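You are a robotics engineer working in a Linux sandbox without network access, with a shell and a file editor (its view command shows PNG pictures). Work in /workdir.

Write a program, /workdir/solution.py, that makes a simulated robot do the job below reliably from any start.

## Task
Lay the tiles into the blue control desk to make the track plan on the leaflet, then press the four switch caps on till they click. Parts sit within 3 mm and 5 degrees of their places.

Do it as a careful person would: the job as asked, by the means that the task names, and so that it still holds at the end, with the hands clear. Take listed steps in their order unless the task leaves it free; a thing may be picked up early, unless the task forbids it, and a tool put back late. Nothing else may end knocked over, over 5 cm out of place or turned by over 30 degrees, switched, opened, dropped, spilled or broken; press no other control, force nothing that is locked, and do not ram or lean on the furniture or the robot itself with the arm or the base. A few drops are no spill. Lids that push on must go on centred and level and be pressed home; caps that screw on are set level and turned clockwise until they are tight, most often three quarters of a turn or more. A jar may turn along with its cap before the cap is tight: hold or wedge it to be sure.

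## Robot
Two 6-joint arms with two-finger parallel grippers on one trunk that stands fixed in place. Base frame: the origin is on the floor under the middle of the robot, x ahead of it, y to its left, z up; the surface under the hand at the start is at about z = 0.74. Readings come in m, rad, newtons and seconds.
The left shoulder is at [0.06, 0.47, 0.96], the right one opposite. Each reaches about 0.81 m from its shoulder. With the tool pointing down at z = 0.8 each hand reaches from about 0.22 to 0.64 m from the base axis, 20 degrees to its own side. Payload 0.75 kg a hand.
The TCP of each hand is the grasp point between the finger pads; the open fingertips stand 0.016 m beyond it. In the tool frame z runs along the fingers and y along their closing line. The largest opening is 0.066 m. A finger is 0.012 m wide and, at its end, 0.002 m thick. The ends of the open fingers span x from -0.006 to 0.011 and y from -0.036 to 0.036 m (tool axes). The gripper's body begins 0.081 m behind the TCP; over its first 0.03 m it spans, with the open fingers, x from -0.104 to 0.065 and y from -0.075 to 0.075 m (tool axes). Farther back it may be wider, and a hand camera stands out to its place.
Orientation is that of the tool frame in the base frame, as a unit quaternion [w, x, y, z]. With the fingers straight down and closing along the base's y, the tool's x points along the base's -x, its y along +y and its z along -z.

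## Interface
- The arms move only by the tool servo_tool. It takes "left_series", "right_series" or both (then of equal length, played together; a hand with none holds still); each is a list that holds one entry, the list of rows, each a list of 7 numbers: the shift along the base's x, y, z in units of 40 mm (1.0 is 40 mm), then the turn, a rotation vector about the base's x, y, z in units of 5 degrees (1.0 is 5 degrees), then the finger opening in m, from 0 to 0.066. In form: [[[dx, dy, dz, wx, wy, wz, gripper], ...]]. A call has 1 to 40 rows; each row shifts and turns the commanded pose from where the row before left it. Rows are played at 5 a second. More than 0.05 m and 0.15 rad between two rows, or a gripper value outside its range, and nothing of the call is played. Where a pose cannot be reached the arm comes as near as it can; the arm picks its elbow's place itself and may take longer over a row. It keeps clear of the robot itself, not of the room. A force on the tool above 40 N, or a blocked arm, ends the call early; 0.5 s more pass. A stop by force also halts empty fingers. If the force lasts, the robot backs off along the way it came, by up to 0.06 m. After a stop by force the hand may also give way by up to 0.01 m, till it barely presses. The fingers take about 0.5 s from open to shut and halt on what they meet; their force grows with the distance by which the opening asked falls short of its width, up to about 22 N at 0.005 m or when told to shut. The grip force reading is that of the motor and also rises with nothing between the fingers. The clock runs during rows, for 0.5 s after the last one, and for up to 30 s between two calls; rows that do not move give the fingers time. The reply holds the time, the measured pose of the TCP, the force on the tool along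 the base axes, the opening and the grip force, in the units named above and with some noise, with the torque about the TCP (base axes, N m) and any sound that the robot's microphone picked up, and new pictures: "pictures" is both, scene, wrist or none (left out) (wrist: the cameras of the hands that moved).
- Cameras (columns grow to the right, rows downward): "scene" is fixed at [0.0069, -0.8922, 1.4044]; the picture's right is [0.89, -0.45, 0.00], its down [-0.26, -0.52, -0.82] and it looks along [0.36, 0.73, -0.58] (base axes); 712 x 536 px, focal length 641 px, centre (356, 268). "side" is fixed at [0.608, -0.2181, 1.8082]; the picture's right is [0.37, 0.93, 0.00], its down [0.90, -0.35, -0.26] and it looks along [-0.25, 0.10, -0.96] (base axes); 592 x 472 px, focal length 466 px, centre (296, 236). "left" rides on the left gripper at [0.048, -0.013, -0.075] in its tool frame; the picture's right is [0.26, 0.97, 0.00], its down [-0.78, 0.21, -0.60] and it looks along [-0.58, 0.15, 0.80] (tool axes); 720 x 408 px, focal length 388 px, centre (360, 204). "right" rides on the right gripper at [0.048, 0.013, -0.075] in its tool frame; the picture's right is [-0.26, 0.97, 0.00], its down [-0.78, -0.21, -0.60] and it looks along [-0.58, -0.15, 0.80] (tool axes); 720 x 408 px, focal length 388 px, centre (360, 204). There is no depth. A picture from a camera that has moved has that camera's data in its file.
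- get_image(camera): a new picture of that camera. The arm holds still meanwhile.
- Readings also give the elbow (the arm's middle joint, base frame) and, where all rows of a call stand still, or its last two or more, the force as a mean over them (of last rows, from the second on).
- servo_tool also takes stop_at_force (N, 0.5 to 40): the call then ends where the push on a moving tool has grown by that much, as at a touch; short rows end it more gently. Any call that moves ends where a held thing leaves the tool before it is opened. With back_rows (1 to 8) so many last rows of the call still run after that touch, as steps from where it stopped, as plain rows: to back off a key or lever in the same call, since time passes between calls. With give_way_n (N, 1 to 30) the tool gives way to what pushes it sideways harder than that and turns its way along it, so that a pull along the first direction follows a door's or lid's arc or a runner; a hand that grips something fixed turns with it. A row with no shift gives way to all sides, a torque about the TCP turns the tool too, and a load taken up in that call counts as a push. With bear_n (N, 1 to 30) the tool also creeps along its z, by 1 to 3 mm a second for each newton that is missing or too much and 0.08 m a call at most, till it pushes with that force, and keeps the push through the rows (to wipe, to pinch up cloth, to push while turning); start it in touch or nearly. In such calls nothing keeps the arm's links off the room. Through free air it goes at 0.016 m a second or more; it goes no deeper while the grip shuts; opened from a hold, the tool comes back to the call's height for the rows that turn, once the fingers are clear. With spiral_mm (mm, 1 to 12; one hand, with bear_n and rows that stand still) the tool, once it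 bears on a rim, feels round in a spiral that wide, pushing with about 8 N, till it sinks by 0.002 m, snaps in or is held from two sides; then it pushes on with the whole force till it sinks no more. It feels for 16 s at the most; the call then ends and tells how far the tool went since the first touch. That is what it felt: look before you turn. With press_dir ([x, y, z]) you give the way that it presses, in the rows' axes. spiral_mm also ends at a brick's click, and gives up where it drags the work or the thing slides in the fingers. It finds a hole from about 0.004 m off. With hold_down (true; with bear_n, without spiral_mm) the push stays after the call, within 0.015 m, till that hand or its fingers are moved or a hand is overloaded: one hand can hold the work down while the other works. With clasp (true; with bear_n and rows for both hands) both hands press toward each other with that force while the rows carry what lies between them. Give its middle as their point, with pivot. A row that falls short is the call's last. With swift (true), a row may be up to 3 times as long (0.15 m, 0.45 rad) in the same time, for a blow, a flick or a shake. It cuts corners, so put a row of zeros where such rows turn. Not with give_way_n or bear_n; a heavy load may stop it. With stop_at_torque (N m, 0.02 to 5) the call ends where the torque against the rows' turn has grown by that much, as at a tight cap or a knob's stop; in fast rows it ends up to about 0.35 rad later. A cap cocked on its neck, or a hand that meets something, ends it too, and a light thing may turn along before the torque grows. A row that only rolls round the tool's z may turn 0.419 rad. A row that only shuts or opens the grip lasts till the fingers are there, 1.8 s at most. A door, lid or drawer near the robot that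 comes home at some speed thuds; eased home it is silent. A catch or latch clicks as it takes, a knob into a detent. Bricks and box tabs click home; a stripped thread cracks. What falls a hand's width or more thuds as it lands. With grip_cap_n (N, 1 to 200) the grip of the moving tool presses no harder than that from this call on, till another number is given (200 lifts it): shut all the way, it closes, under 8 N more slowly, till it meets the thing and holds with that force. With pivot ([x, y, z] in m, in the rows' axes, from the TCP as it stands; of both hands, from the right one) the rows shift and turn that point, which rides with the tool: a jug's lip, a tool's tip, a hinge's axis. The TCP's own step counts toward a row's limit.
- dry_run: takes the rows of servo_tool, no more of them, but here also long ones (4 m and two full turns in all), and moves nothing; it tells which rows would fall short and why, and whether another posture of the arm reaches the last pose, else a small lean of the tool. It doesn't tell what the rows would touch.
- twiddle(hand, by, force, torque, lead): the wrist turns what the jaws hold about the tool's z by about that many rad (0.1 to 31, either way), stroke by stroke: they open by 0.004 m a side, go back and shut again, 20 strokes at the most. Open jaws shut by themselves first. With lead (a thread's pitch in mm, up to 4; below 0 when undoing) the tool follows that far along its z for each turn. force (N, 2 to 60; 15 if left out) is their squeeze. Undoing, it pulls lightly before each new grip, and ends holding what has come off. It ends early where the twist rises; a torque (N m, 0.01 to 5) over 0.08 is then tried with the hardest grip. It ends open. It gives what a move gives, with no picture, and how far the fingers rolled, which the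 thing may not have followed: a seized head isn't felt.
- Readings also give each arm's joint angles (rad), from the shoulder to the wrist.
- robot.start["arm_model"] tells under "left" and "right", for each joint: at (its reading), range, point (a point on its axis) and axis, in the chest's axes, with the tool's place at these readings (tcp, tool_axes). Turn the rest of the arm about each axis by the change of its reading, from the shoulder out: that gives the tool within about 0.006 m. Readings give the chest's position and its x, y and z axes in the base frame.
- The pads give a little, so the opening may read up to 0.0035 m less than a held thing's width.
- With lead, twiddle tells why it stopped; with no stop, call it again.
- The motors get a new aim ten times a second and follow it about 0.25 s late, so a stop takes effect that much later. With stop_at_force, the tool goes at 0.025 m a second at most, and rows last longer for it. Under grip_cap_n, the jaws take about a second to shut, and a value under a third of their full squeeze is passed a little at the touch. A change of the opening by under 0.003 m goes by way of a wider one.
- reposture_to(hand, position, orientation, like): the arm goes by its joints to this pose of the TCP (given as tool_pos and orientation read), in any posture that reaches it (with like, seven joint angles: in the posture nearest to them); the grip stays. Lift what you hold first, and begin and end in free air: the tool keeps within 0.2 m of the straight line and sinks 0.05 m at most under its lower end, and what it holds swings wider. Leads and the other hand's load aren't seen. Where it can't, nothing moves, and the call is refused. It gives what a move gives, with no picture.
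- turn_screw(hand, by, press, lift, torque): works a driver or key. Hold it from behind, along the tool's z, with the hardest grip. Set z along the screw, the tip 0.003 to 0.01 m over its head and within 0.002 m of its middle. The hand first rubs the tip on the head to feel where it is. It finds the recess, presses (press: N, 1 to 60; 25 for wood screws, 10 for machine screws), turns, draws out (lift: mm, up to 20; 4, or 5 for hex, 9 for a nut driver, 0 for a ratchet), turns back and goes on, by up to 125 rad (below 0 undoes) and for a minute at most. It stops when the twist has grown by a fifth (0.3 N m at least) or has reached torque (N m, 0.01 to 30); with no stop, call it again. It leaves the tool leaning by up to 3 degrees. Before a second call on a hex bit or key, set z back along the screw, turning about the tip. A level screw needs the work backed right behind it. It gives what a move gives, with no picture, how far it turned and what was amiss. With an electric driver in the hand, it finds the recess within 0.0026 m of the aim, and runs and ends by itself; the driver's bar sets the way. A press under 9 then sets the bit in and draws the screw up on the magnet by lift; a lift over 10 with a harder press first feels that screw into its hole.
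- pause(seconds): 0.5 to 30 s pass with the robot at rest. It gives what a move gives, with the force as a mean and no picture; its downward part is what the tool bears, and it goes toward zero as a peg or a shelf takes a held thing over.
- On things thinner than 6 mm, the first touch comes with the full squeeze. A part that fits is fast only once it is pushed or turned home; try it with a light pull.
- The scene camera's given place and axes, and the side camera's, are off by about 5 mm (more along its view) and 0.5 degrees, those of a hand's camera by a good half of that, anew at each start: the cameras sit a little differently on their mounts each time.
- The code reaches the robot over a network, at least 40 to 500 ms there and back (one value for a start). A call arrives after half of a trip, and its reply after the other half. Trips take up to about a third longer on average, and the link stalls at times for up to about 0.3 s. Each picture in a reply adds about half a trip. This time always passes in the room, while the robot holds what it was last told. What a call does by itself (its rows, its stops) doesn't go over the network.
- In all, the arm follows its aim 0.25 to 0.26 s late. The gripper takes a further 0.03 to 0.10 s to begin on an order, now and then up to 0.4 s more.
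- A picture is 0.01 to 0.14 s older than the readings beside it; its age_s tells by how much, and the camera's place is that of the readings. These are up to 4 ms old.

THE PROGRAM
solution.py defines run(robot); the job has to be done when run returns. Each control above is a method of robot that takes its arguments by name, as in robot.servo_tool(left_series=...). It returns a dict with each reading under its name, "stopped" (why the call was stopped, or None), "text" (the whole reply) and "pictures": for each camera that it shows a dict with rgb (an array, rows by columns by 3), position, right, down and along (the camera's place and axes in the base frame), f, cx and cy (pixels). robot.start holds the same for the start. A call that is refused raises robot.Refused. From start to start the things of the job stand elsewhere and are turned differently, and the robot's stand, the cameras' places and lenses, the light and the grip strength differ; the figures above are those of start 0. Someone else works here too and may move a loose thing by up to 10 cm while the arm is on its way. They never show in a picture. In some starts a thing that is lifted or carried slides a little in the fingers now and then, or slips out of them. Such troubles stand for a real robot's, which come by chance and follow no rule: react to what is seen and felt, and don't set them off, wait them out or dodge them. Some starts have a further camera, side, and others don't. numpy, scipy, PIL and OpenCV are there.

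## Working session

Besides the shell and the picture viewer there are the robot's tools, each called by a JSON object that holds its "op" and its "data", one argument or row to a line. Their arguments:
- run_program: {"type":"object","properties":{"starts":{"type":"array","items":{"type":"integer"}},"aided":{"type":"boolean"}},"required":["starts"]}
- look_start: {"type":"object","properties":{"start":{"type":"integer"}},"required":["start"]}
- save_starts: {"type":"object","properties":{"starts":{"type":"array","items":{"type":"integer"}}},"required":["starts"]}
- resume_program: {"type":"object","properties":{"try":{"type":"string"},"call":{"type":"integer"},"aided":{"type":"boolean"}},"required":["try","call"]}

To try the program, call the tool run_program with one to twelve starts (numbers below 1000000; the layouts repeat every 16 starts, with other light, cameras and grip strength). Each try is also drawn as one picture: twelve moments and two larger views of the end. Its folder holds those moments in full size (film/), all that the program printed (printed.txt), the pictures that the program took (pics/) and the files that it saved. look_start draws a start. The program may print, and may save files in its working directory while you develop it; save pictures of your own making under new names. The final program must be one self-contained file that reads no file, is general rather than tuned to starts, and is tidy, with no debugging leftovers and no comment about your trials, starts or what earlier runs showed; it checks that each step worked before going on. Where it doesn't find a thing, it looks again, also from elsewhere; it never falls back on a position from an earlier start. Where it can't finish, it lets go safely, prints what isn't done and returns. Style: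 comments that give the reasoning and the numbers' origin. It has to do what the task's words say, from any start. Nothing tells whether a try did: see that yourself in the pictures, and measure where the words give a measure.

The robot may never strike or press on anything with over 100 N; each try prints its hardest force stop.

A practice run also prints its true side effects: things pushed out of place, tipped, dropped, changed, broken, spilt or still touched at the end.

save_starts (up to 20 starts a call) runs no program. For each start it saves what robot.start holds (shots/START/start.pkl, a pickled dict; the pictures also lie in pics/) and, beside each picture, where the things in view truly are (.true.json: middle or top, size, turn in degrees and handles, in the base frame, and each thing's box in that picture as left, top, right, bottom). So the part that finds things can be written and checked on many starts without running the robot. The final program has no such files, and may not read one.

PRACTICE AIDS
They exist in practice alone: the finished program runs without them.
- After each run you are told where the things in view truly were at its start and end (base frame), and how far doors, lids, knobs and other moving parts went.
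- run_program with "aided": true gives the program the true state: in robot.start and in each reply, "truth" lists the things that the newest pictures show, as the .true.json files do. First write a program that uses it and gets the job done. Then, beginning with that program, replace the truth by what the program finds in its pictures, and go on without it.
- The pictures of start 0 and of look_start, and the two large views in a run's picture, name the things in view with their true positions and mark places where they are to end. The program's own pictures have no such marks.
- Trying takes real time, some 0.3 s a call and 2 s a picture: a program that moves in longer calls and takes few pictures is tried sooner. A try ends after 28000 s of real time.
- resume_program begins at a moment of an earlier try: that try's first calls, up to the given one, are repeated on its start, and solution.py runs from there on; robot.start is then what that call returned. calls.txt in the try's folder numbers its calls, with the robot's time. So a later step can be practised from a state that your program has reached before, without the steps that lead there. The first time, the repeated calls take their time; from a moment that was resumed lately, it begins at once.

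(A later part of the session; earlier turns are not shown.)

```bash
cd /workdir && wc -l src/* && cat build.sh && cat devtail.py
```

```text
   50 src/00_head.py
  138 src/10_geom.py
  176 src/20_edges.py
   60 src/30_models.py
  304 src/35_parts.py
   77 src/40_calib.py
   94 src/50_room.py
  280 src/60_arm.py
  335 src/70_scene.py
  121 src/80_plan.py
  247 src/90_job.py
 1882 total
#!/bin/bash
# build.sh [final]
cd /workdir
if [ "$1" = final ]; then cat src/*.py | grep -v '# DEV$' > solution.py; else cat src/*.py devtail.py $1 > solution.py; fi
python3 -c "import ast;ast.parse(open('solution.py').read())" && wc -l solution.py


# ---- development only
import pickle as _pickle, time as _time
np.set_printoptions(precision=1, suppress=True, linewidth=220)
_STATE = {"n": 0, "pic": 0, "t": 0.0, "file": "dbg.txt"}
def note(*a):
    with open(_STATE["file"], "a") as f: print("c%d p%d %.0fs" % (_STATE["n"], _STATE["pic"], _STATE["t"]), *a, file=f)
def show(pose):
    v = to_vector(pose); return "%s %s" % (v[:3] * 1000, v[3:] / DEG)
class Recorder:
    def __init__(s, robot):
        s.robot = robot; s.start = robot.start; s.Refused = robot.Refused
        s.live = type(robot).__name__ != "Replay"
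        s.log("start", {}, robot.start)
    def log(s, name, kw, r):
        if not s.live: return
        r = dict(r); r["pictures"] = {c: {k: v for k, v in p.items() if k != "rgb"} for c, p in (r.get("pictures") or {}).items()}
        with open("log.pkl", "ab") as f: _pickle.dump((name, kw, r, _STATE["pic"]), f)
    def __getattr__(s, name):
        def call(**kw):
            r = getattr(s.robot, name)(**kw)
            _STATE["n"] += 1; _STATE["pic"] += bool(r.get("pictures")); _STATE["t"] = r.get("time_s", _STATE["t"])
            s.log(name, kw, r)
            extra = [l for l in r["text"].split("\n") if not l.startswith(("left_", "right_", "chest", "time", "stops so far", "stopped in")) and "allow a turn" not in l]
            if r["stopped"] or (extra and name != "get_image"): note("  !!", r["stopped"], extra)
            return r
        return call

main = run
def run(robot):
    import traceback
    t0 = _time.time(); c0 = _time.process_time()
    try: main(Recorder(robot))
    except Exception: print(traceback.format_exc()[-1500:])
    note("real %.0f s, cpu %.0f s" % (_time.time() - t0, _time.process_time() - c0))
```

```bash
cd /workdir && cat src/00_head.py src/10_geom.py src/20_edges.py src/30_models.py
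```

```text
"""Lay twelve tiles into the control desk and press the four switch caps on.

The arms' readings are several degrees off, so the hand cameras calibrate them:
every picture of the desk, of a loose part or of the fingers refines one model of
joint offsets and camera mounts.  Each part is then measured where it lies, measured
again in the fingers, set into its place and checked there in a picture.

Lengths are in metres and angles in radians.  A pose is a 4 x 4 matrix; unless told
otherwise it maps a thing's own frame into the base frame.  The frame of a part or of
the desk lies in the middle of its top face, with z up.
"""
import contextlib
import functools
import itertools
import math

import cv2
import numpy as np
from numpy.lib.stride_tricks import sliding_window_view
from scipy.spatial.transform import Rotation

MM = 0.001
DEG = math.pi / 180
UP = np.array([0.0, 0.0, 1.0])
HANDS = ("left", "right")
TABLE_Z = 0.74                      # given in the task

# Sizes of the kit, measured in close pictures of the hand cameras.
PITCH = 46 * MM                     # from pocket to pocket
POCKET_HALF = 18.5 * MM             # a tile's foot has 0.5 mm of play and a 2 mm chamfer
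DESK_HALF = np.array([106.0, 83.0]) * MM
DESK_TOP = TABLE_Z + 26 * MM
PIN_HEIGHT = 20 * MM                # of the switches' pins over the desk
TILE_HALF = 22.5 * MM
TILE_HEIGHT = 22 * MM
TILE_SEAT = 10.5 * MM               # a laid tile's top over the desk; its wide head stays outside
CAP_RADIUS = 10 * MM
CAP_DISC = 6.12 * MM                # radius of the grey disc on a cap's top
CAP_HEIGHT = 16 * MM
CAP_SEAT = 27 * MM                  # a pressed cap's top over the desk

# The leaflet's plan in the order of its steps: back, middle and front row, each from
# left to right.  The desk's x runs to the right and its y away from the yellow strip.
# Each entry is a tile's kind and how many quarter turns it lies from PRINTS.
PLAN = (
    (("buffer stop", 2), ("platform", 0), ("curve", 1), ("engine shed", 1)),
    (("signal", 0), ("points", 0), ("points", 2), ("mirrored points", 0)),
    (("blank", 0), ("curve", 3), ("straight", 0), ("turntable", 0)),
)
CAP_PLAN = (("black cap", 1, 1), ("black cap", 1, 2), ("black cap", 1, 3), ("green cap", 2, 3))


# ---------------------------------------------------------------- poses

def rot_y(angle):
    c, s = math.cos(angle), math.sin(angle)
    return np.array([[c, 0, s], [0, 1, 0], [-s, 0, c]])


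def rot_z(angle):
    c, s = math.cos(angle), math.sin(angle)
    return np.array([[c, -s, 0], [s, c, 0], [0, 0, 1]])


def make_pose(rotation=None, position=(0, 0, 0)):
    pose = np.eye(4)
    if rotation is not None:
        pose[:3, :3] = rotation
    pose[:3, 3] = position
    return pose


def level_pose(x, y, z, yaw=0.0):
    return make_pose(rot_z(yaw), (x, y, z))


def invert(pose):
    return make_pose(pose[:3, :3].T, -pose[:3, :3].T @ pose[:3, 3])


def apply(pose, points):
    return np.asarray(points) @ pose[:3, :3].T + pose[:3, 3]


def shifted(pose, shift):
    return make_pose(pose[:3, :3], pose[:3, 3] + shift)


def from_vector(vector):
    """The pose of six numbers: a shift and a rotation vector."""
    return make_pose(cv2.Rodrigues(np.array(vector[3:6], float))[0], vector[:3])


def to_vector(pose):
    return np.r_[pose[:3, 3], Rotation.from_matrix(pose[:3, :3]).as_rotvec()]


def yaw_of(pose):
    return math.atan2(pose[1, 0] - pose[0, 1], pose[0, 0] + pose[1, 1])


def tilt_of(pose):
    return math.acos(np.clip(pose[2, 2], -1, 1))


def wrap(angle, period=2 * math.pi):
    return (angle + period / 2) % period - period / 2


def apart(a, b):
    """How far two poses lie from each other, seen from above."""
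    return math.hypot(*(a[:2, 3] - b[:2, 3]))


def turn_between(a, b):
    return np.linalg.norm(to_vector(invert(a) @ b)[3:])


def adjoint(pose):
    """Carries a small motion (shift, turn) from the pose's own frame into its parent's."""
    rotation = pose[:3, :3]
    x, y, z = pose[:3, 3]
    matrix = np.zeros((6, 6))
    matrix[:3, :3] = matrix[3:, 3:] = rotation
    matrix[:3, 3:] = np.array([[0, -z, y], [z, 0, -x], [-y, x, 0]]) @ rotation
    return matrix


# ---------------------------------------------------------------- kinematics

class Chain:
    """One arm: waist, shoulder, elbow and a wrist whose three axes meet in a point.

    Angles are counted as on the right arm; three of the left arm's axes are mirrored.
    """

    def __init__(self, start, hand):
        model = start["arm_model"][hand]
        self.signs = np.array([-1, 1, 1, -1, 1, -1]) if hand == "left" else np.ones(6)
        shoulder, elbow, wrist = (np.array(model["point"][i]) for i in (1, 3, 5))
        self.shoulder = shoulder + np.round(start["chest position"], 3)
        self.upper = np.linalg.norm(elbow - shoulder)
        self.fore = np.linalg.norm(wrist - elbow)
        self.hand = np.linalg.norm(model["tcp"] - wrist)
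        at = self.angles(model["at"])
        forward, _, up = rot_z(-at[0]) @ (elbow - shoulder)
        self.crank = math.atan2(forward, up) - at[1]    # the upper arm is L-shaped
        self.low, self.high = np.delete(np.array(model["range"]), 2, axis=0).T

    def angles(self, reading):
        """The third of the seven readings belongs to no real joint."""
        return np.delete(np.array(reading, float), 2) * self.signs

    def links(self, q):
        """The tool's pose and, for each joint, a point on its axis and the axis."""
        waist = rot_z(q[0])
        elbow = self.shoulder + waist @ rot_y(q[1] + self.crank)[:, 2] * self.upper
        fore = waist @ rot_y(q[1] + q[2]) @ rot_z(q[3])
        wrist = elbow + fore[:, 2] * self.fore
        tool = fore @ rot_y(q[4]) @ rot_z(q[5])
        points = np.array([self.shoulder, self.shoulder, elbow, wrist, wrist, wrist])
        axes = np.array([UP, waist[:, 1], waist[:, 1], fore[:, 2], fore[:, 1], tool[:, 2]])
        return make_pose(tool, wrist + tool[:, 2] * self.hand), points, axes

    def forward(self, q):
        return self.links(q)[0]

    def jacobian(self, q, point):
        """How a point of the tool's frame shifts, and how the tool turns, with each joint."""
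        tool, pivots, axes = self.links(q)
        return np.c_[np.cross(axes, apply(tool, point) - pivots), axes].T

    def inverse(self, tools):
        """Joint angles, elbow up, for one or many poses; out of reach, the elbow is straight."""
        x, y, z = np.moveaxis(tools[..., :3, 3] - tools[..., :3, 2] * self.hand - self.shoulder, -1, 0)
        cosine = (x * x + y * y + z * z - self.upper ** 2 - self.fore ** 2) / (2 * self.upper * self.fore)
        bend = np.arccos(np.clip(cosine, -1, 1))
        waist = np.arctan2(y, x)
        shoulder = (np.arctan2(np.hypot(x, y), z) - self.crank
                    - np.arctan2(self.fore * np.sin(bend), self.upper + self.fore * np.cos(bend)))
        elbow = bend + self.crank
        # The rows of the tool's rotation, taken into the forearm's frame.
        x, y, z = np.moveaxis(tools[..., :3, :3], (-2, -1), (0, 1))
        x, y = x * np.cos(waist) + y * np.sin(waist), y * np.cos(waist) - x * np.sin(waist)
        pitch = shoulder + elbow
        x, z = x * np.cos(pitch) - z * np.sin(pitch), z * np.cos(pitch) + x * np.sin(pitch)
        return np.stack([waist, shoulder, elbow, np.arctan2(y[2], x[2]),
                         np.arccos(np.clip(z[2], -1, 1)), np.arctan2(z[1], -z[0])], axis=-1)


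# ---------------------------------------------------------------- pictures and edges
# A thing's outline is an array of samples.  Each row holds a point, the edge's direction
# and four weights.  Three are on red, green and blue: the weighted sum is higher on the left
# of the edge than on its right, so a shape that stands out is drawn counterclockwise.  The
# fourth tells how much any other change of colour counts, for edges before unknown ground.

def line_edge(a, b, weights, step=1.5 * MM):
    a, b = np.array(a, float), np.array(b, float)
    length = np.linalg.norm(b - a)
    count = max(1, round(length / step))
    shares = np.arange(1, count + 1)[:, None] / (count + 1)
    return np.hstack([a + shares * (b - a), np.tile(np.r_[(b - a) / length, weights], (count, 1))])


def polygon_edges(corners, z, weights, step=1.5 * MM):
    corners = [(x, y, z) for x, y in corners]
    return np.vstack([line_edge(a, b, weights, step) for a, b in zip(corners, corners[1:] + corners[:1])])


def moved_edges(pose, edges):
    return np.c_[apply(pose, edges[:, :3]), edges[:, 3:6] @ pose[:3, :3].T, edges[:, 6:]]


def disc(radius, centre=(0, 0)):
    angles = np.arange(0, 360, 10) * DEG
    return np.c_[np.cos(angles), np.sin(angles)] * radius + centre


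def box(x0, x1, y0, y1):
    return np.array([(x0, y0), (x1, y0), (x1, y1), (x0, y1)], float)


def square(half):
    return box(-half, half, -half, half)


def sample(image, pixels):
    """The image at an array of (column, row) places, shaped rows x columns x 2."""
    pixels = np.clip(pixels, -9, 9999).astype(np.float32)
    return cv2.remap(image, pixels, None, cv2.INTER_LINEAR, borderMode=cv2.BORDER_REPLICATE)


class View:
    """One picture.  For a hand's camera it also keeps the joint angles it was taken at."""

    def __init__(self, picture, hand=None, q=None, opening=None):
        self.rgb = cv2.GaussianBlur(np.asarray(picture["rgb"], np.float32), (0, 0), 0.7)
        self.focal = picture["f"]
        self.centre = np.array([picture["cx"], picture["cy"]]) - 0.5
        axes = np.array([picture["right"], picture["down"], picture["along"]]).T
        self.camera = make_pose(Rotation.from_matrix(axes).as_matrix(), picture["position"])
        self.hand, self.q, self.opening = hand, q, opening
        self.uncover()

    def uncover(self):
        self.clear = np.zeros(self.rgb.shape[:2], np.uint8)
        self.clear[3:-3, 3:-3] = 1

    def cover(self, points, margin):
        """Leave out the polygon through points (camera frame), widened by some pixels."""
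        polygon = [np.round(self.project(points)).astype(np.int32)]
        cv2.fillPoly(self.clear, polygon, 0)
        cv2.polylines(self.clear, polygon, True, 0, 2 * margin)

    def project(self, points):
        return points[..., :2] / np.maximum(points[..., 2:], MM) * self.focal + self.centre

    def pixels_of(self, points):
        return self.project(apply(invert(self.camera), points))

    def shows(self, pixels):
        rows, columns = self.clear.shape
        return self.clear[np.clip(pixels[..., 1] + 0.5, 0, rows - 1).astype(int),
                          np.clip(pixels[..., 0] + 0.5, 0, columns - 1).astype(int)] > 0

    def from_above(self, area, z, cell):
        """The picture redrawn on a level plane: colours, where they are valid, and places."""
        x0, x1, y0, y1 = area
        x, y = np.meshgrid(np.arange(x0, x1, cell), np.arange(y0, y1, cell))
        places = np.dstack([x, y, np.full_like(x, z)])
        pixels = self.pixels_of(places)
        return sample(self.rgb, pixels), self.shows(pixels), places

    def normals(self, edges, pose):
        """Where samples fall in the picture, and the unit steps to their left."""
        points = apply(pose, edges[:, :3])
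        pixels = self.project(points)
        along = self.project(points + edges[:, 3:6] @ pose[:3, :3].T * 1e-5) - pixels
        along /= np.linalg.norm(along, axis=1, keepdims=True) + 1e-12
        return pixels, np.c_[along[:, 1], -along[:, 0]]

    def find_edges(self, edges, pixels, normals, radius):
        """For each sample: how far off the edge lies, its strength, and its brighter side."""
        steps = np.arange(-radius - 3, radius + 4)
        colours = sample(self.rgb, pixels[:, None] + steps[:, None] * normals[:, None])
        change = colours[:, 2:] - colours[:, :-2]
        slope = np.maximum(np.einsum("nsc,nc->ns", change, edges[:, 6:9]), abs(change).max(2) * edges[:, 9:])
        inner = slope[:, 2:-2]
        peaks = inner * (inner >= slope[:, 1:-3]) * (inner >= slope[:, 3:-1])
        peaks = peaks * (1 - 0.5 * (steps[3:-3] / (radius + 0.5)) ** 2)
        row, best = np.arange(len(edges)), peaks.argmax(1) + 2
        around = np.arange(-2, 3)
        hump = np.maximum(slope[row[:, None], best[:, None] + around] - 0.4 * slope[row, best, None], 1e-9)
        left, right = colours[row, best + 3].sum(1) + 10, colours[row, best - 1].sum(1) + 10
        return steps[best + 1] + hump @ around / hump.sum(1), peaks.max(1), (left - right) / (left + right)


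MIN_CONTRAST = 7            # grey levels over two pixels; the grain stays under it
BLOOM = (0.6, 0.15)         # pixels by which full white spreads over black: mean and spread


class Fit:
    """An outline fitted to a view.  Its pose is given in the camera's frame.

    spread tells how far the pose may stray from the guess, along and about its own axes.
    quality is the share of the visible samples that lie on an edge, and merit ranks rival fits.
    """

    def __init__(self, view, edges, guess, spread, radii, start=None):
        self.pose, self.info = guess if start is None else start, np.zeros((6, 6))
        self.quality, self.visible, self.count, self.merit = 0.0, 0.0, 0, -math.inf
        prior = np.diag(1 / np.r_[spread, BLOOM[1]] ** 2)
        bloom = BLOOM[0]
        for radius in radii:
            pixels, normals = view.normals(edges, self.pose)
            shown = view.shows(pixels)
            if shown.sum() < 8:
                return
            pixels, normals, points = pixels[shown], normals[shown], edges[shown, :3]
            offset, strength, brighter = view.find_edges(edges[shown], pixels, normals, radius)
            found = pixels + normals * offset[:, None]
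            for step in range(4):
                seen = apply(self.pose, points)
                miss = ((found - view.project(seen)) * normals).sum(1) + bloom * brighter
                slope = np.c_[normals, -(normals * seen[:, :2]).sum(1) / seen[:, 2]]
                slope = slope * view.focal / seen[:, 2:] @ self.pose[:3, :3]
                jacobian = np.c_[slope, np.cross(points, slope), -brighter]
                # Neighbouring samples share their errors: each counts as good to half a pixel.
                weight = 4 * (strength > MIN_CONTRAST) / (1 + (miss / max(0.8, radius * 0.6 ** step)) ** 2) ** 2
                info = jacobian.T @ (jacobian * weight[:, None])
                pull = np.r_[to_vector(invert(self.pose) @ guess), BLOOM[0] - bloom]
                change = np.linalg.solve(info + prior, jacobian.T @ (weight * miss) + prior @ pull)
                self.pose, bloom = self.pose @ from_vector(change), bloom + change[6]
        self.info = info[:6, :6] - np.outer(info[6, :6], info[6, :6]) / (info[6, 6] + prior[6, 6])
        self.count = int(((strength > MIN_CONTRAST) & (abs(miss) < 1.0)).sum())
        self.quality, self.visible = self.count / shown.sum(), shown.mean()
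        self.merit = self.count * self.quality / (1 + pull @ prior @ pull / 300)


def search_fit(view, edges, guess, spread, enough=0.8, tries=12, radii=(12, 6, 3, 2)):
    """The best of several fits that begin at the guess or around it, and look near or far."""
    random = np.random.default_rng(0)
    best = Fit(view, edges, guess, spread, radii)
    for turn in range(tries):
        if best.quality >= enough:
            break
        start = guess @ from_vector(random.normal(size=6) * spread * min(turn, 1))
        fit = Fit(view, edges, guess, spread, radii if turn % 2 else (4, 3, 2, 2), start)
        best = max(best, fit, key=lambda fit: fit.merit)
    return best


def spread_of(shift, height, tilt, turn):
    """A spread for Fit from millimetres and degrees."""
    return np.array([shift * MM, shift * MM, height * MM, tilt * DEG, tilt * DEG, turn * DEG])


def behind(eye, points, pose, half, height):
    """Which points a square block hides from the eye.  The block hangs under its pose."""
    to_block = invert(pose)
    eye, points = apply(to_block, eye), apply(to_block, points)
    ray = points - eye + 1e-12
    a, b = (np.array([-half, -half, -height]) - eye) / ray, (np.array([half, half, 0]) - eye) / ray
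    return np.minimum(a, b).max(1) < np.minimum(np.maximum(a, b).min(1), 1)


# ---------------------------------------------------------------- what things look like

def cell_pose(row, column):
    """A pocket's mouth in the desk's frame; row 0 is the back row."""
    return level_pose((column - 1.5) * PITCH, (1 - row) * PITCH, 0)


CELLS = list(itertools.product(range(3), range(4)))
PINS = [shifted(cell_pose(row, column), UP * PIN_HEIGHT) for _, row, column in CAP_PLAN]
STRIP = box(-60, 60, -81, -72) * MM         # the yellow strip along the desk's front
DESK_EDGES = np.vstack(
    [polygon_edges(square(1) * DESK_HALF, 0, (-0.7, 0, 0.8, 0), step=2.5 * MM),
     polygon_edges(STRIP, 0.3 * MM, (0.7, 0.3, -0.3, 0), step=2.5 * MM)]
    + [polygon_edges(square(POCKET_HALF) + cell_pose(*cell)[:2, 3], 0, (0.2, -0.3, -1, 0), step=2.5 * MM)
       for cell in CELLS])

# One finger in the tool's frame, in mm from its pad, traced in the hand camera's picture:
# down the far edge, over the tip, up the near edge and round the knuckle.
FINGER = np.array([(-32.5, 9, -74), (-11.55, 3, -14), (-1.05, 0, 16), (8.8, 0, 16), (8.8, 2.1, 16),
                   (13.8, 12.85, -9), (19, 23.6, -34), (23, 27, -41), (23, 70, -41), (-32, 70, -74)]) * MM


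def finger_outline(side, opening):
    return (FINGER + (0, opening / 2, 0)) * (1, side, 1)


def finger_edges(opening):
    edges = []
    for side in (1, -1):
        points, weights = finger_outline(side, opening), np.array([1, 1, 1, 0]) * side / 3
        edges += [line_edge(points[i], points[i + 1], weights, step=1.2 * MM) for i in (1, 2, 4)]
    return np.vstack(edges)


def find_desk(view, area, yaws):
    """The place in the area where the picture best matches a blue plate with dark pockets."""
    cell = 4 * MM
    colours, valid, places = view.from_above(area, DESK_TOP, cell)
    red, green, blue = np.moveaxis(colours + 8, 2, 0)
    wood = valid & (red > 1.3 * blue)
    is_blue = np.float32(valid & (blue > 1.15 * red) & (green > 1.05 * red))
    is_dark = np.float32(valid & (red < 0.55 * np.median(red[wood] if wood.any() else red)))
    u, v = np.meshgrid(*[np.arange(-38, 39) * cell] * 2)
    best_score, best = -math.inf, None
    for yaw in yaws:
        x, y = u * math.cos(yaw) + v * math.sin(yaw), v * math.cos(yaw) - u * math.sin(yaw)
        outside = np.maximum(abs(x) - DESK_HALF[0], abs(y) - DESK_HALF[1])
        pockets = ((outside < -18 * MM) & (abs(wrap(x - PITCH / 2, PITCH)) < POCKET_HALF)
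                   & (abs(wrap(y, PITCH)) < POCKET_HALF))
        strip = (abs(x) < STRIP[1, 0]) & (y > STRIP[0, 1]) & (y < STRIP[2, 1])
        plate = (outside < 0) & ~pockets & ~strip
        around = (outside > 8 * MM) & (outside < 25 * MM)
        pockets, strip, plate, around = (np.float32(m / m.sum()) for m in (pockets, strip, plate, around))
        score = (cv2.filter2D(is_blue, -1, plate - 0.5 * (around + pockets) - 0.3 * strip)
                 + cv2.filter2D(is_dark, -1, 0.3 * (pockets - around - strip)))
        if score.max() > best_score:
            best_score, best = score.max(), level_pose(*places.reshape(-1, 3)[score.argmax()], yaw)
    return best
```

```bash
cd /workdir && cat src/35_parts.py
```

```text
# The tiles' prints, in mm.  An ink is given by its share of the ground's red, green and blue.
BLACK, HOLE = (0.3, 0.3, 0.32), (0.2, 0.2, 0.2)
RED, YELLOW, BLUE, GREEN = (1.03, 0.37, 0.37), (1.15, 0.92, 0.3), (0.39, 0.54, 0.9), (0.4, 0.7, 0.48)
TRACK = box(-23, 23, -3, 3)
CURVE = np.array([(-22.5, 3), (-22.5, -3), (-19.3, -3), (3, 19.3), (3, 22.5), (-3, 22.5)])
BRANCH = np.array([(-22.5, 3), (-22.5, -3), (-20.3, -3), (3, 20.3), (3, 22.5), (-3, 22.5)])
PRINTS = {
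    "blank": [],
    "straight": [(BLACK, TRACK)],
    "curve": [(BLACK, CURVE)],
    "buffer stop": [(BLACK, box(-23, 8, -3, 3)), (RED, box(8, 14, -11, 11))],
    "engine shed": [(BLACK, box(-23, -6, -3, 3)), (BLUE, box(-6, 18, -14, 14))],
    "platform": [(BLACK, TRACK), (YELLOW, box(-20, 20, 7, 18))],
    "signal": [(BLACK, TRACK), (BLACK, box(-12, 3, -13.7, -11.3)), (RED, disc(6.5, (9, -12.5)))],
    "points": [(BLACK, TRACK), (BLACK, BRANCH * (1, -1)), (HOLE, disc(5.7))],
    "mirrored points": [(BLACK, TRACK), (BLACK, BRANCH), (HOLE, disc(5.7))],
    "turntable": [(GREEN, disc(18.5)), ((1, 1, 1), disc(14)), (BLACK, box(-23, -6, -3, 3)), (HOLE, disc(5.7))],
}
SAME_AFTER = {"blank": 1, "straight": 2}        # quarter turns that leave a print as it was


def is_tile(kind):
    return kind in PRINTS


def height_of(kind):
    return TILE_HEIGHT if is_tile(kind) else CAP_HEIGHT


def half_of(kind):
    return TILE_HALF if is_tile(kind) else CAP_RADIUS


def middle_of(kind):
    return -UP * height_of(kind) / 2


def ink_at(kind, places, blur):
    """A print's colours at an array of places on the tile, blurred over some mm."""
    image = np.ones((400, 400, 3), np.float32)          # 8 pixels to the mm
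    for ink, corners in PRINTS[kind]:
        cv2.fillPoly(image, [np.round(corners * 8 + 200).astype(np.int32)], ink)
    return sample(cv2.GaussianBlur(image, (0, 0), 8 * blur), places / MM * 8 + 200)


def print_edges(kind):
    """The edges within a print that no other ink covers.  The inks stand 0.4 mm proud."""
    if not PRINTS[kind]:
        return np.zeros((0, 10))
    edges = np.vstack([polygon_edges(corners * MM, 0.4 * MM * (ink != HOLE), np.zeros(4))
                       for ink, corners in PRINTS[kind]])
    aside = np.c_[-edges[:, 4], edges[:, 3]] * MM
    left, right = ink_at(kind, np.array([edges[:, :2] + aside, edges[:, :2] - aside]), 0.1)
    contrast = abs(left - right).sum(1, keepdims=True)
    edges[:, 6:9] = (left - right) / (contrast + 1e-9)
    return edges[(contrast[:, 0] > 0.8) & (abs(edges[:, :2]).max(1) < TILE_HALF - 1.5 * MM)]


TILE_OUTLINE = polygon_edges(square(TILE_HALF), 0, (0, 0.4, 0.6, 0.6))      # wood lacks green and blue
PRINT_EDGES = {kind: print_edges(kind) for kind in PRINTS}
TILE_GRID = np.dstack(np.meshgrid(*[np.linspace(-19.5, 19.5, 27) * MM] * 2, 0))
# Each print in each turn, also as faint as glare can make it.  The blank comes first.
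TILE_NAMES = [(kind, turns, contrast) for kind in PRINTS for turns in range(SAME_AFTER.get(kind, 4))
              for contrast in (1.05, 0.8, 0.6, 0.4)]
TILE_LOOKS = np.array([1 + (ink_at(kind, (TILE_GRID @ rot_z(turns * 90 * DEG))[..., :2], 0.9) - 1.0) * contrast
                       for kind, turns, contrast in TILE_NAMES], float)
CAP_EDGES = polygon_edges(disc(CAP_DISC), 0, (1, 0, 0, 0))      # black and green are both poor in red
CAP_BORE = polygon_edges(disc(3 * MM), -CAP_HEIGHT, (0.5, 1, 0.5, 0))
CAP_RIMS = np.array([(x, y, z) for radius, z in ((8, -0.4), (9.4, -2), (10, -5), (10, -15.8))    # from top to base
                     for x, y in disc(radius)]) * MM


def block_edges(half, top, bottom):
    """The upright and the lower edges of a square block."""
    weights = (0, 0, 0, 0.8)
    return np.vstack([line_edge((x, y, top), (x, y, bottom), weights, step=2.5 * MM) for x, y in square(half)]
                     + [polygon_edges(square(half), bottom, weights, step=2.5 * MM)])


TILE_BLOCKS = np.array([(22.5, 0, -9.6), (18, -9.6, -19)]) * MM       # head and foot: half width, top and bottom
TILE_EDGES = np.vstack([TILE_OUTLINE] + [block_edges(*block) for block in TILE_BLOCKS])
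TILE_UNDERSIDE = np.vstack([polygon_edges(square(TILE_HALF), 0, (0, 0, 0, 0.8), step=2.5 * MM),
                            block_edges(*TILE_BLOCKS[0]),
                            polygon_edges(square(16 * MM), -TILE_HEIGHT, (-0.3, -0.4, -0.3, 0.3))])
TILE_BORE = polygon_edges(disc(5.7 * MM), -TILE_HEIGHT, (0.3, 0.4, 0.3, 0))


def tile_outline(kind, eye):
    """The edges of a tile that show to an eye at this place in the tile's frame."""
    if eye[2] > -TILE_HEIGHT:
        edges = np.vstack([TILE_EDGES, PRINT_EDGES[kind]])
    else:
        edges = np.vstack([TILE_UNDERSIDE] + [TILE_BORE for ink, _ in PRINTS[kind] if ink == HOLE])
    for half, top, bottom in TILE_BLOCKS - np.array([1, 1, -1]) * 0.05 * MM:
        edges = edges[~behind(eye, edges[:, :3], level_pose(0, 0, top), half, top - bottom)]
    return edges


def cap_outline(eye):
    """The edges of a cap that show to an eye at this place in the cap's frame."""
    rays, across = CAP_RIMS - eye, np.cross(UP, eye) + 1e-9
    seen = np.c_[rays @ across, rays @ np.cross(eye, across)] / -(rays @ eye)[:, None]
    hull = CAP_RIMS[cv2.convexHull(np.float32(seen), returnPoints=False)[:, 0]]
    return np.vstack([line_edge(a, b, (-1, 0, 0, 0)) for a, b in zip(hull, np.roll(hull, -1, axis=0))]
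                     + [CAP_EDGES] * top_shows(eye) + [CAP_BORE] * top_shows(-eye))


def outline(kind, eye):
    return tile_outline(kind, eye) if is_tile(kind) else cap_outline(eye)


def top_shows(eye):
    return bool(eye[2] > 0.35 * np.linalg.norm(eye))


LAST = []  # DEV
class Part:
    def __init__(self, kind, pose):
        self.kind, self.pose = kind, pose


# The goals: parts with their poses in the desk's frame.
TILE_GOALS = [Part(kind, cell_pose(row, column) @ level_pose(0, 0, TILE_SEAT, turns * 90 * DEG))
              for row, entries in enumerate(PLAN) for column, (kind, turns) in enumerate(entries)]
GOALS = TILE_GOALS + [Part(kind, shifted(cell_pose(row, column), UP * CAP_SEAT)) for kind, row, column in CAP_PLAN]


def like_poses(kind, pose):
    """The poses in which a part looks as it does in this one."""
    step = 90 * SAME_AFTER.get(kind, 4) if is_tile(kind) else 15
    return np.array([pose @ level_pose(0, 0, 0, turn * DEG) for turn in range(0, 360, step)])


def lies_at(kind, pose, place, shift=2 * MM, turn=3.3 * DEG):
    """Whether a part lies that near a place: unless told, within two thirds of what the task allows."""
    offs = [to_vector(invert(like) @ pose) for like in like_poses(kind, place)]
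    turns = slice(3, 6) if is_tile(kind) else slice(3, 5)
    return any(np.linalg.norm(off[:3]) < shift and np.linalg.norm(off[turns]) < turn for off in offs)


def is_grey(colour):
    return colour.min() > 0.72 * colour.max()


def cap_of(colour):
    return "green cap" if colour[1] > 1.15 * max(colour[0], colour[2]) else "black cap"


def ring_colour(view, pose, radius, z=0.0):
    ring = np.array([[(x, y, z) for x, y in disc(radius)]])
    return np.median(sample(view.rgb, view.pixels_of(apply(pose, ring)))[0], axis=0)


def name_tile(view, pose):
    """The tile whose print shows at this pose, turned as its print is; None if none does."""
    pixels = view.pixels_of(apply(pose, TILE_GRID))
    colours, shown = sample(view.rgb, pixels), view.shows(pixels)
    if shown.mean() < 0.5:
        return None
    colours = colours[shown]
    ground = np.median(colours[colours.min(1) >= np.percentile(colours.min(1), 60)], axis=0) + 1
    colours = (colours / ground).ravel()
    # The hand casts soft shadows: the light may vary over the tile as a quadratic.
    x, y = np.repeat(TILE_GRID[shown, :2] / TILE_HALF, 3, axis=0).T
    shades = np.c_[np.ones_like(x), x, y, x * x, x * y, y * y]
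    looks = TILE_LOOKS[:, shown].reshape(len(TILE_LOOKS), -1)
    normal = np.tensordot(looks ** 2, shades[:, None] * shades[..., None], 1)
    light = np.linalg.solve(normal, (looks * colours @ shades)[..., None])[..., 0] @ shades.T
    misses = np.sqrt(((looks * light - colours) ** 2).mean(1))
    # A true print explains over a third of what the blank misses, and a true blank misses under 7 %.
    best = misses.argmin() if misses.min() < 0.65 * misses[0] else 0
    LAST[:] = TILE_NAMES[best][0], misses.min(), misses[0], ground.min() / ground.max()  # DEV
    if misses[best] > (0.15 if best else 0.07) or not is_grey(ground):
        return None
    kind, turns, _ = TILE_NAMES[best]
    return Part(kind, pose @ level_pose(0, 0, 0, turns * 90 * DEG))


def name_cap(view, pose):
    """The cap that shows at this pose; None if there is no grey disc in a darker rim."""
    middle, rim = ring_colour(view, pose, 3.5 * MM), ring_colour(view, pose, 8.2 * MM)
    return Part(cap_of(rim), pose) if rim[0] < 0.75 * middle[0] and is_grey(middle) else None


def confirm(view, kind, fit):
    """The part's pose if the fit is good and the colours there are of this kind; else None."""
    pose = view.camera @ fit.pose
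    if top_shows(invert(fit.pose)[:3, 3]):
        part = (name_tile if is_tile(kind) else name_cap)(view, pose)
        return part.pose if fit.quality > 0.62 and part and part.kind == kind else None
    body = ring_colour(view, pose, 0.6 * half_of(kind), -height_of(kind) / 2)
    return pose if fit.quality > 0.7 and (is_grey(body) if is_tile(kind) else cap_of(body) == kind) else None


def peaks_of(score, floor, width):
    """The row and column of each place that beats the floor and its surroundings."""
    return map(tuple, np.argwhere((score > floor) & (score >= cv2.dilate(score, np.ones((width, width))))))


def find_tiles(view, area):
    """The level tiles on the table: squares of the right size that carry a known print."""
    half = 15
    colours, valid, places = view.from_above(area, TABLE_Z + TILE_HEIGHT, TILE_HALF / half)
    light = np.log(colours @ np.float32([0, 0.4, 0.6]) + 10)
    slope_x, slope_y = (cv2.Sobel(light, -1, *order, scale=1 / 8) * valid for order in ((1, 0), (0, 1)))
    u, v = np.meshgrid(*[np.arange(-22, 23)] * 2)
    scores = []
    for yaw in np.arange(0, 90, 6) * DEG:
        sides = []
        for angle in yaw + np.arange(4) * 90 * DEG:
            c, s = math.cos(angle), math.sin(angle)
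            line = np.maximum(1 - abs(u * c + v * s - half), 0) * (abs(v * c - u * s) < half - 1)
            inward = -(slope_x * c + slope_y * s) - abs(slope_y * c - slope_x * s)
            sides.append(cv2.filter2D(np.clip(inward / 0.06, 0, 1), -1, np.float32(line / line.sum())))
        scores.append(sum(sides) / 4)
    scores = np.array(scores)
    for peak in peaks_of(scores.max(0), 0.55, half):
        guess = level_pose(*places[peak], scores[:, peak[0], peak[1]].argmax() * 6 * DEG)
        fit = Fit(view, TILE_OUTLINE, invert(view.camera) @ guess, spread_of(3, 1, 0.3, 4), (6, 4, 2, 2))
        part = fit.quality > 0.5 and fit.visible > 0.85 and name_tile(view, view.camera @ fit.pose)
        if part:
            edges = np.vstack([TILE_OUTLINE, PRINT_EDGES[part.kind]])
            fit = Fit(view, edges, invert(view.camera) @ part.pose, spread_of(2, 1, 0.3, 2), (3, 2, 2))
            if fit.quality > 0.78:
                part.pose = view.camera @ fit.pose
                yield part


def find_caps(view, area):
    """The upright caps on the table: bright discs in dark rings."""
    colours, valid, places = view.from_above(area, TABLE_Z + CAP_HEIGHT, MM)
    light = np.log(colours[..., 0] + 10)
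    u, v = np.meshgrid(*[np.arange(-10, 11)] * 2)
    radius, sector = np.hypot(u, v) * MM, np.arctan2(v, u) // (60 * DEG) % 6

    def mean_over(mask):
        return cv2.filter2D(light, -1, np.float32(mask / mask.sum()))

    rim = np.max([mean_over((abs(radius - 8.3 * MM) < MM) & (sector == i)) for i in range(6)], axis=0)
    for peak in peaks_of((mean_over(radius < 5.5 * MM) - rim) * valid, 0.15, 21):
        guess = invert(view.camera) @ level_pose(*places[peak])
        fit = Fit(view, cap_outline(invert(guess)[:3, 3]), guess, spread_of(2, 1, 0.3, 0.1), (4, 2, 2))
        part = name_cap(view, view.camera @ fit.pose)
        if part and fit.quality > 0.65 and fit.visible > 0.75:
            yield part


@functools.cache
def sketches(kind, side):
    """A part as it shows to an eye straight above it, from its upper side (1) or its lower (-1).

    Gives rotations some 12 degrees apart and, for each, 40 samples of its edges round its middle.
    """
    rotations, samples = [], []
    for i in range(100 if is_tile(kind) else 150):      # seen edge on, a tile is like too many other things
        lean = rot_y(math.acos(side * (1 - (i + 0.5) / 150))) @ rot_z(i * 137.5 * DEG)      # a sunflower's spiral
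        edges = outline(kind, lean[2] * 0.25)
        edges = edges[np.linspace(0, len(edges) - 1, 40).astype(int)]
        for yaw in range(0, 360, 10) if is_tile(kind) else [i * 137.5]:
            rotations.append(rot_z(yaw * DEG) @ lean)
            samples.append(moved_edges(centred(kind, rotations[-1]), edges))
    return np.array(rotations), np.array(samples)


def centred(kind, rotation, middle=0):
    """The pose of a part that is turned so and has its middle there."""
    return make_pose(rotation, middle - rotation @ middle_of(kind))


def find_tumbled(view, kind, centre):
    """Rough poses of what may be a part that lies in any way within 6 cm of a point."""
    cell, reach = half_of(kind) / 11, 28            # no sample lies farther out than that many cells
    margin = 0.06 + reach * cell
    colours, valid, places = view.from_above(np.repeat(centre[:2], 2) + [-margin, margin] * 2, centre[2], cell)
    mix = np.float32([0, 0.2, 0.8] if is_tile(kind) else [1, 0, 0])
    light = np.log(colours @ mix + 10)
    slope_x, slope_y = (cv2.Sobel(light, -1, *order, scale=1 / 8) * valid for order in ((1, 0), (0, 1)))
    # How strong an edge there is near each place: for 24 directions, then for 12 with either side brighter.
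    maps = [cv2.dilate(np.clip((slope_y * c - slope_x * s - abs(slope_x * c + slope_y * s)) / 0.08, 0, 1), None)
            for c, s in ((math.cos(angle), math.sin(angle)) for angle in np.arange(24) * 15 * DEG)]
    maps = np.uint8(np.round(6 * np.r_[maps, np.maximum(maps[:12], maps[12:])]))
    windows = sliding_window_view(maps, np.subtract(light.shape, 2 * reach), axis=(1, 2))[..., ::2, ::2].copy()
    places = places[reach:-reach:2, reach:-reach:2]

    ray = view.camera[:3, 3] - centre
    facing = Rotation.align_vectors([ray], [UP])[0].as_matrix()
    flatten = (facing - np.outer(ray, facing[2]) / ray[2])[:2].T        # along the ray onto the level plane
    for side, size in itertools.product((1, -1), (0.93, 1.02, 1.12)):   # it may lie lower or higher than the point
        rotations, samples = sketches(kind, side)
        offsets, along = samples[..., :3] @ flatten * size, samples[..., 3:6] @ flatten
        layer = np.round(np.arctan2(along[..., 1], along[..., 0]) / (15 * DEG)).astype(int)
        layer = np.where(samples[..., 9] > 0.5, 24 + layer % 12, (layer + 12 * (samples[..., 6:9] @ mix < 0)) % 24)
        steps = np.clip(np.round(offsets / cell).astype(int), -reach, reach) + reach
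        scores = sum(windows[layer[:, i], steps[:, i, 1], steps[:, i, 0]] for i in range(40))
        best = cv2.GaussianBlur(scores.max(0) / 240, (3, 3), 0.5)
        for row, column in sorted(peaks_of(best, 0.55, 5), key=best.__getitem__)[-6:]:
            for i in np.argsort(scores[:, row, column])[-4:]:
                rough = to_vector(invert(view.camera) @ make_pose(facing, places[row, column]))
                pixels = view.pixels_of(places[row, column] + np.c_[offsets[i], np.zeros(40)])
                turn, shift = cv2.solvePnPRefineLM(samples[i, :, :3].copy(), (pixels - view.centre) / view.focal,
                                                   np.eye(3), None, rough[3:, None].copy(), rough[:3, None].copy())
                yield view.camera @ from_vector(np.r_[shift, turn][:, 0]) @ centred(kind, rotations[i])
```

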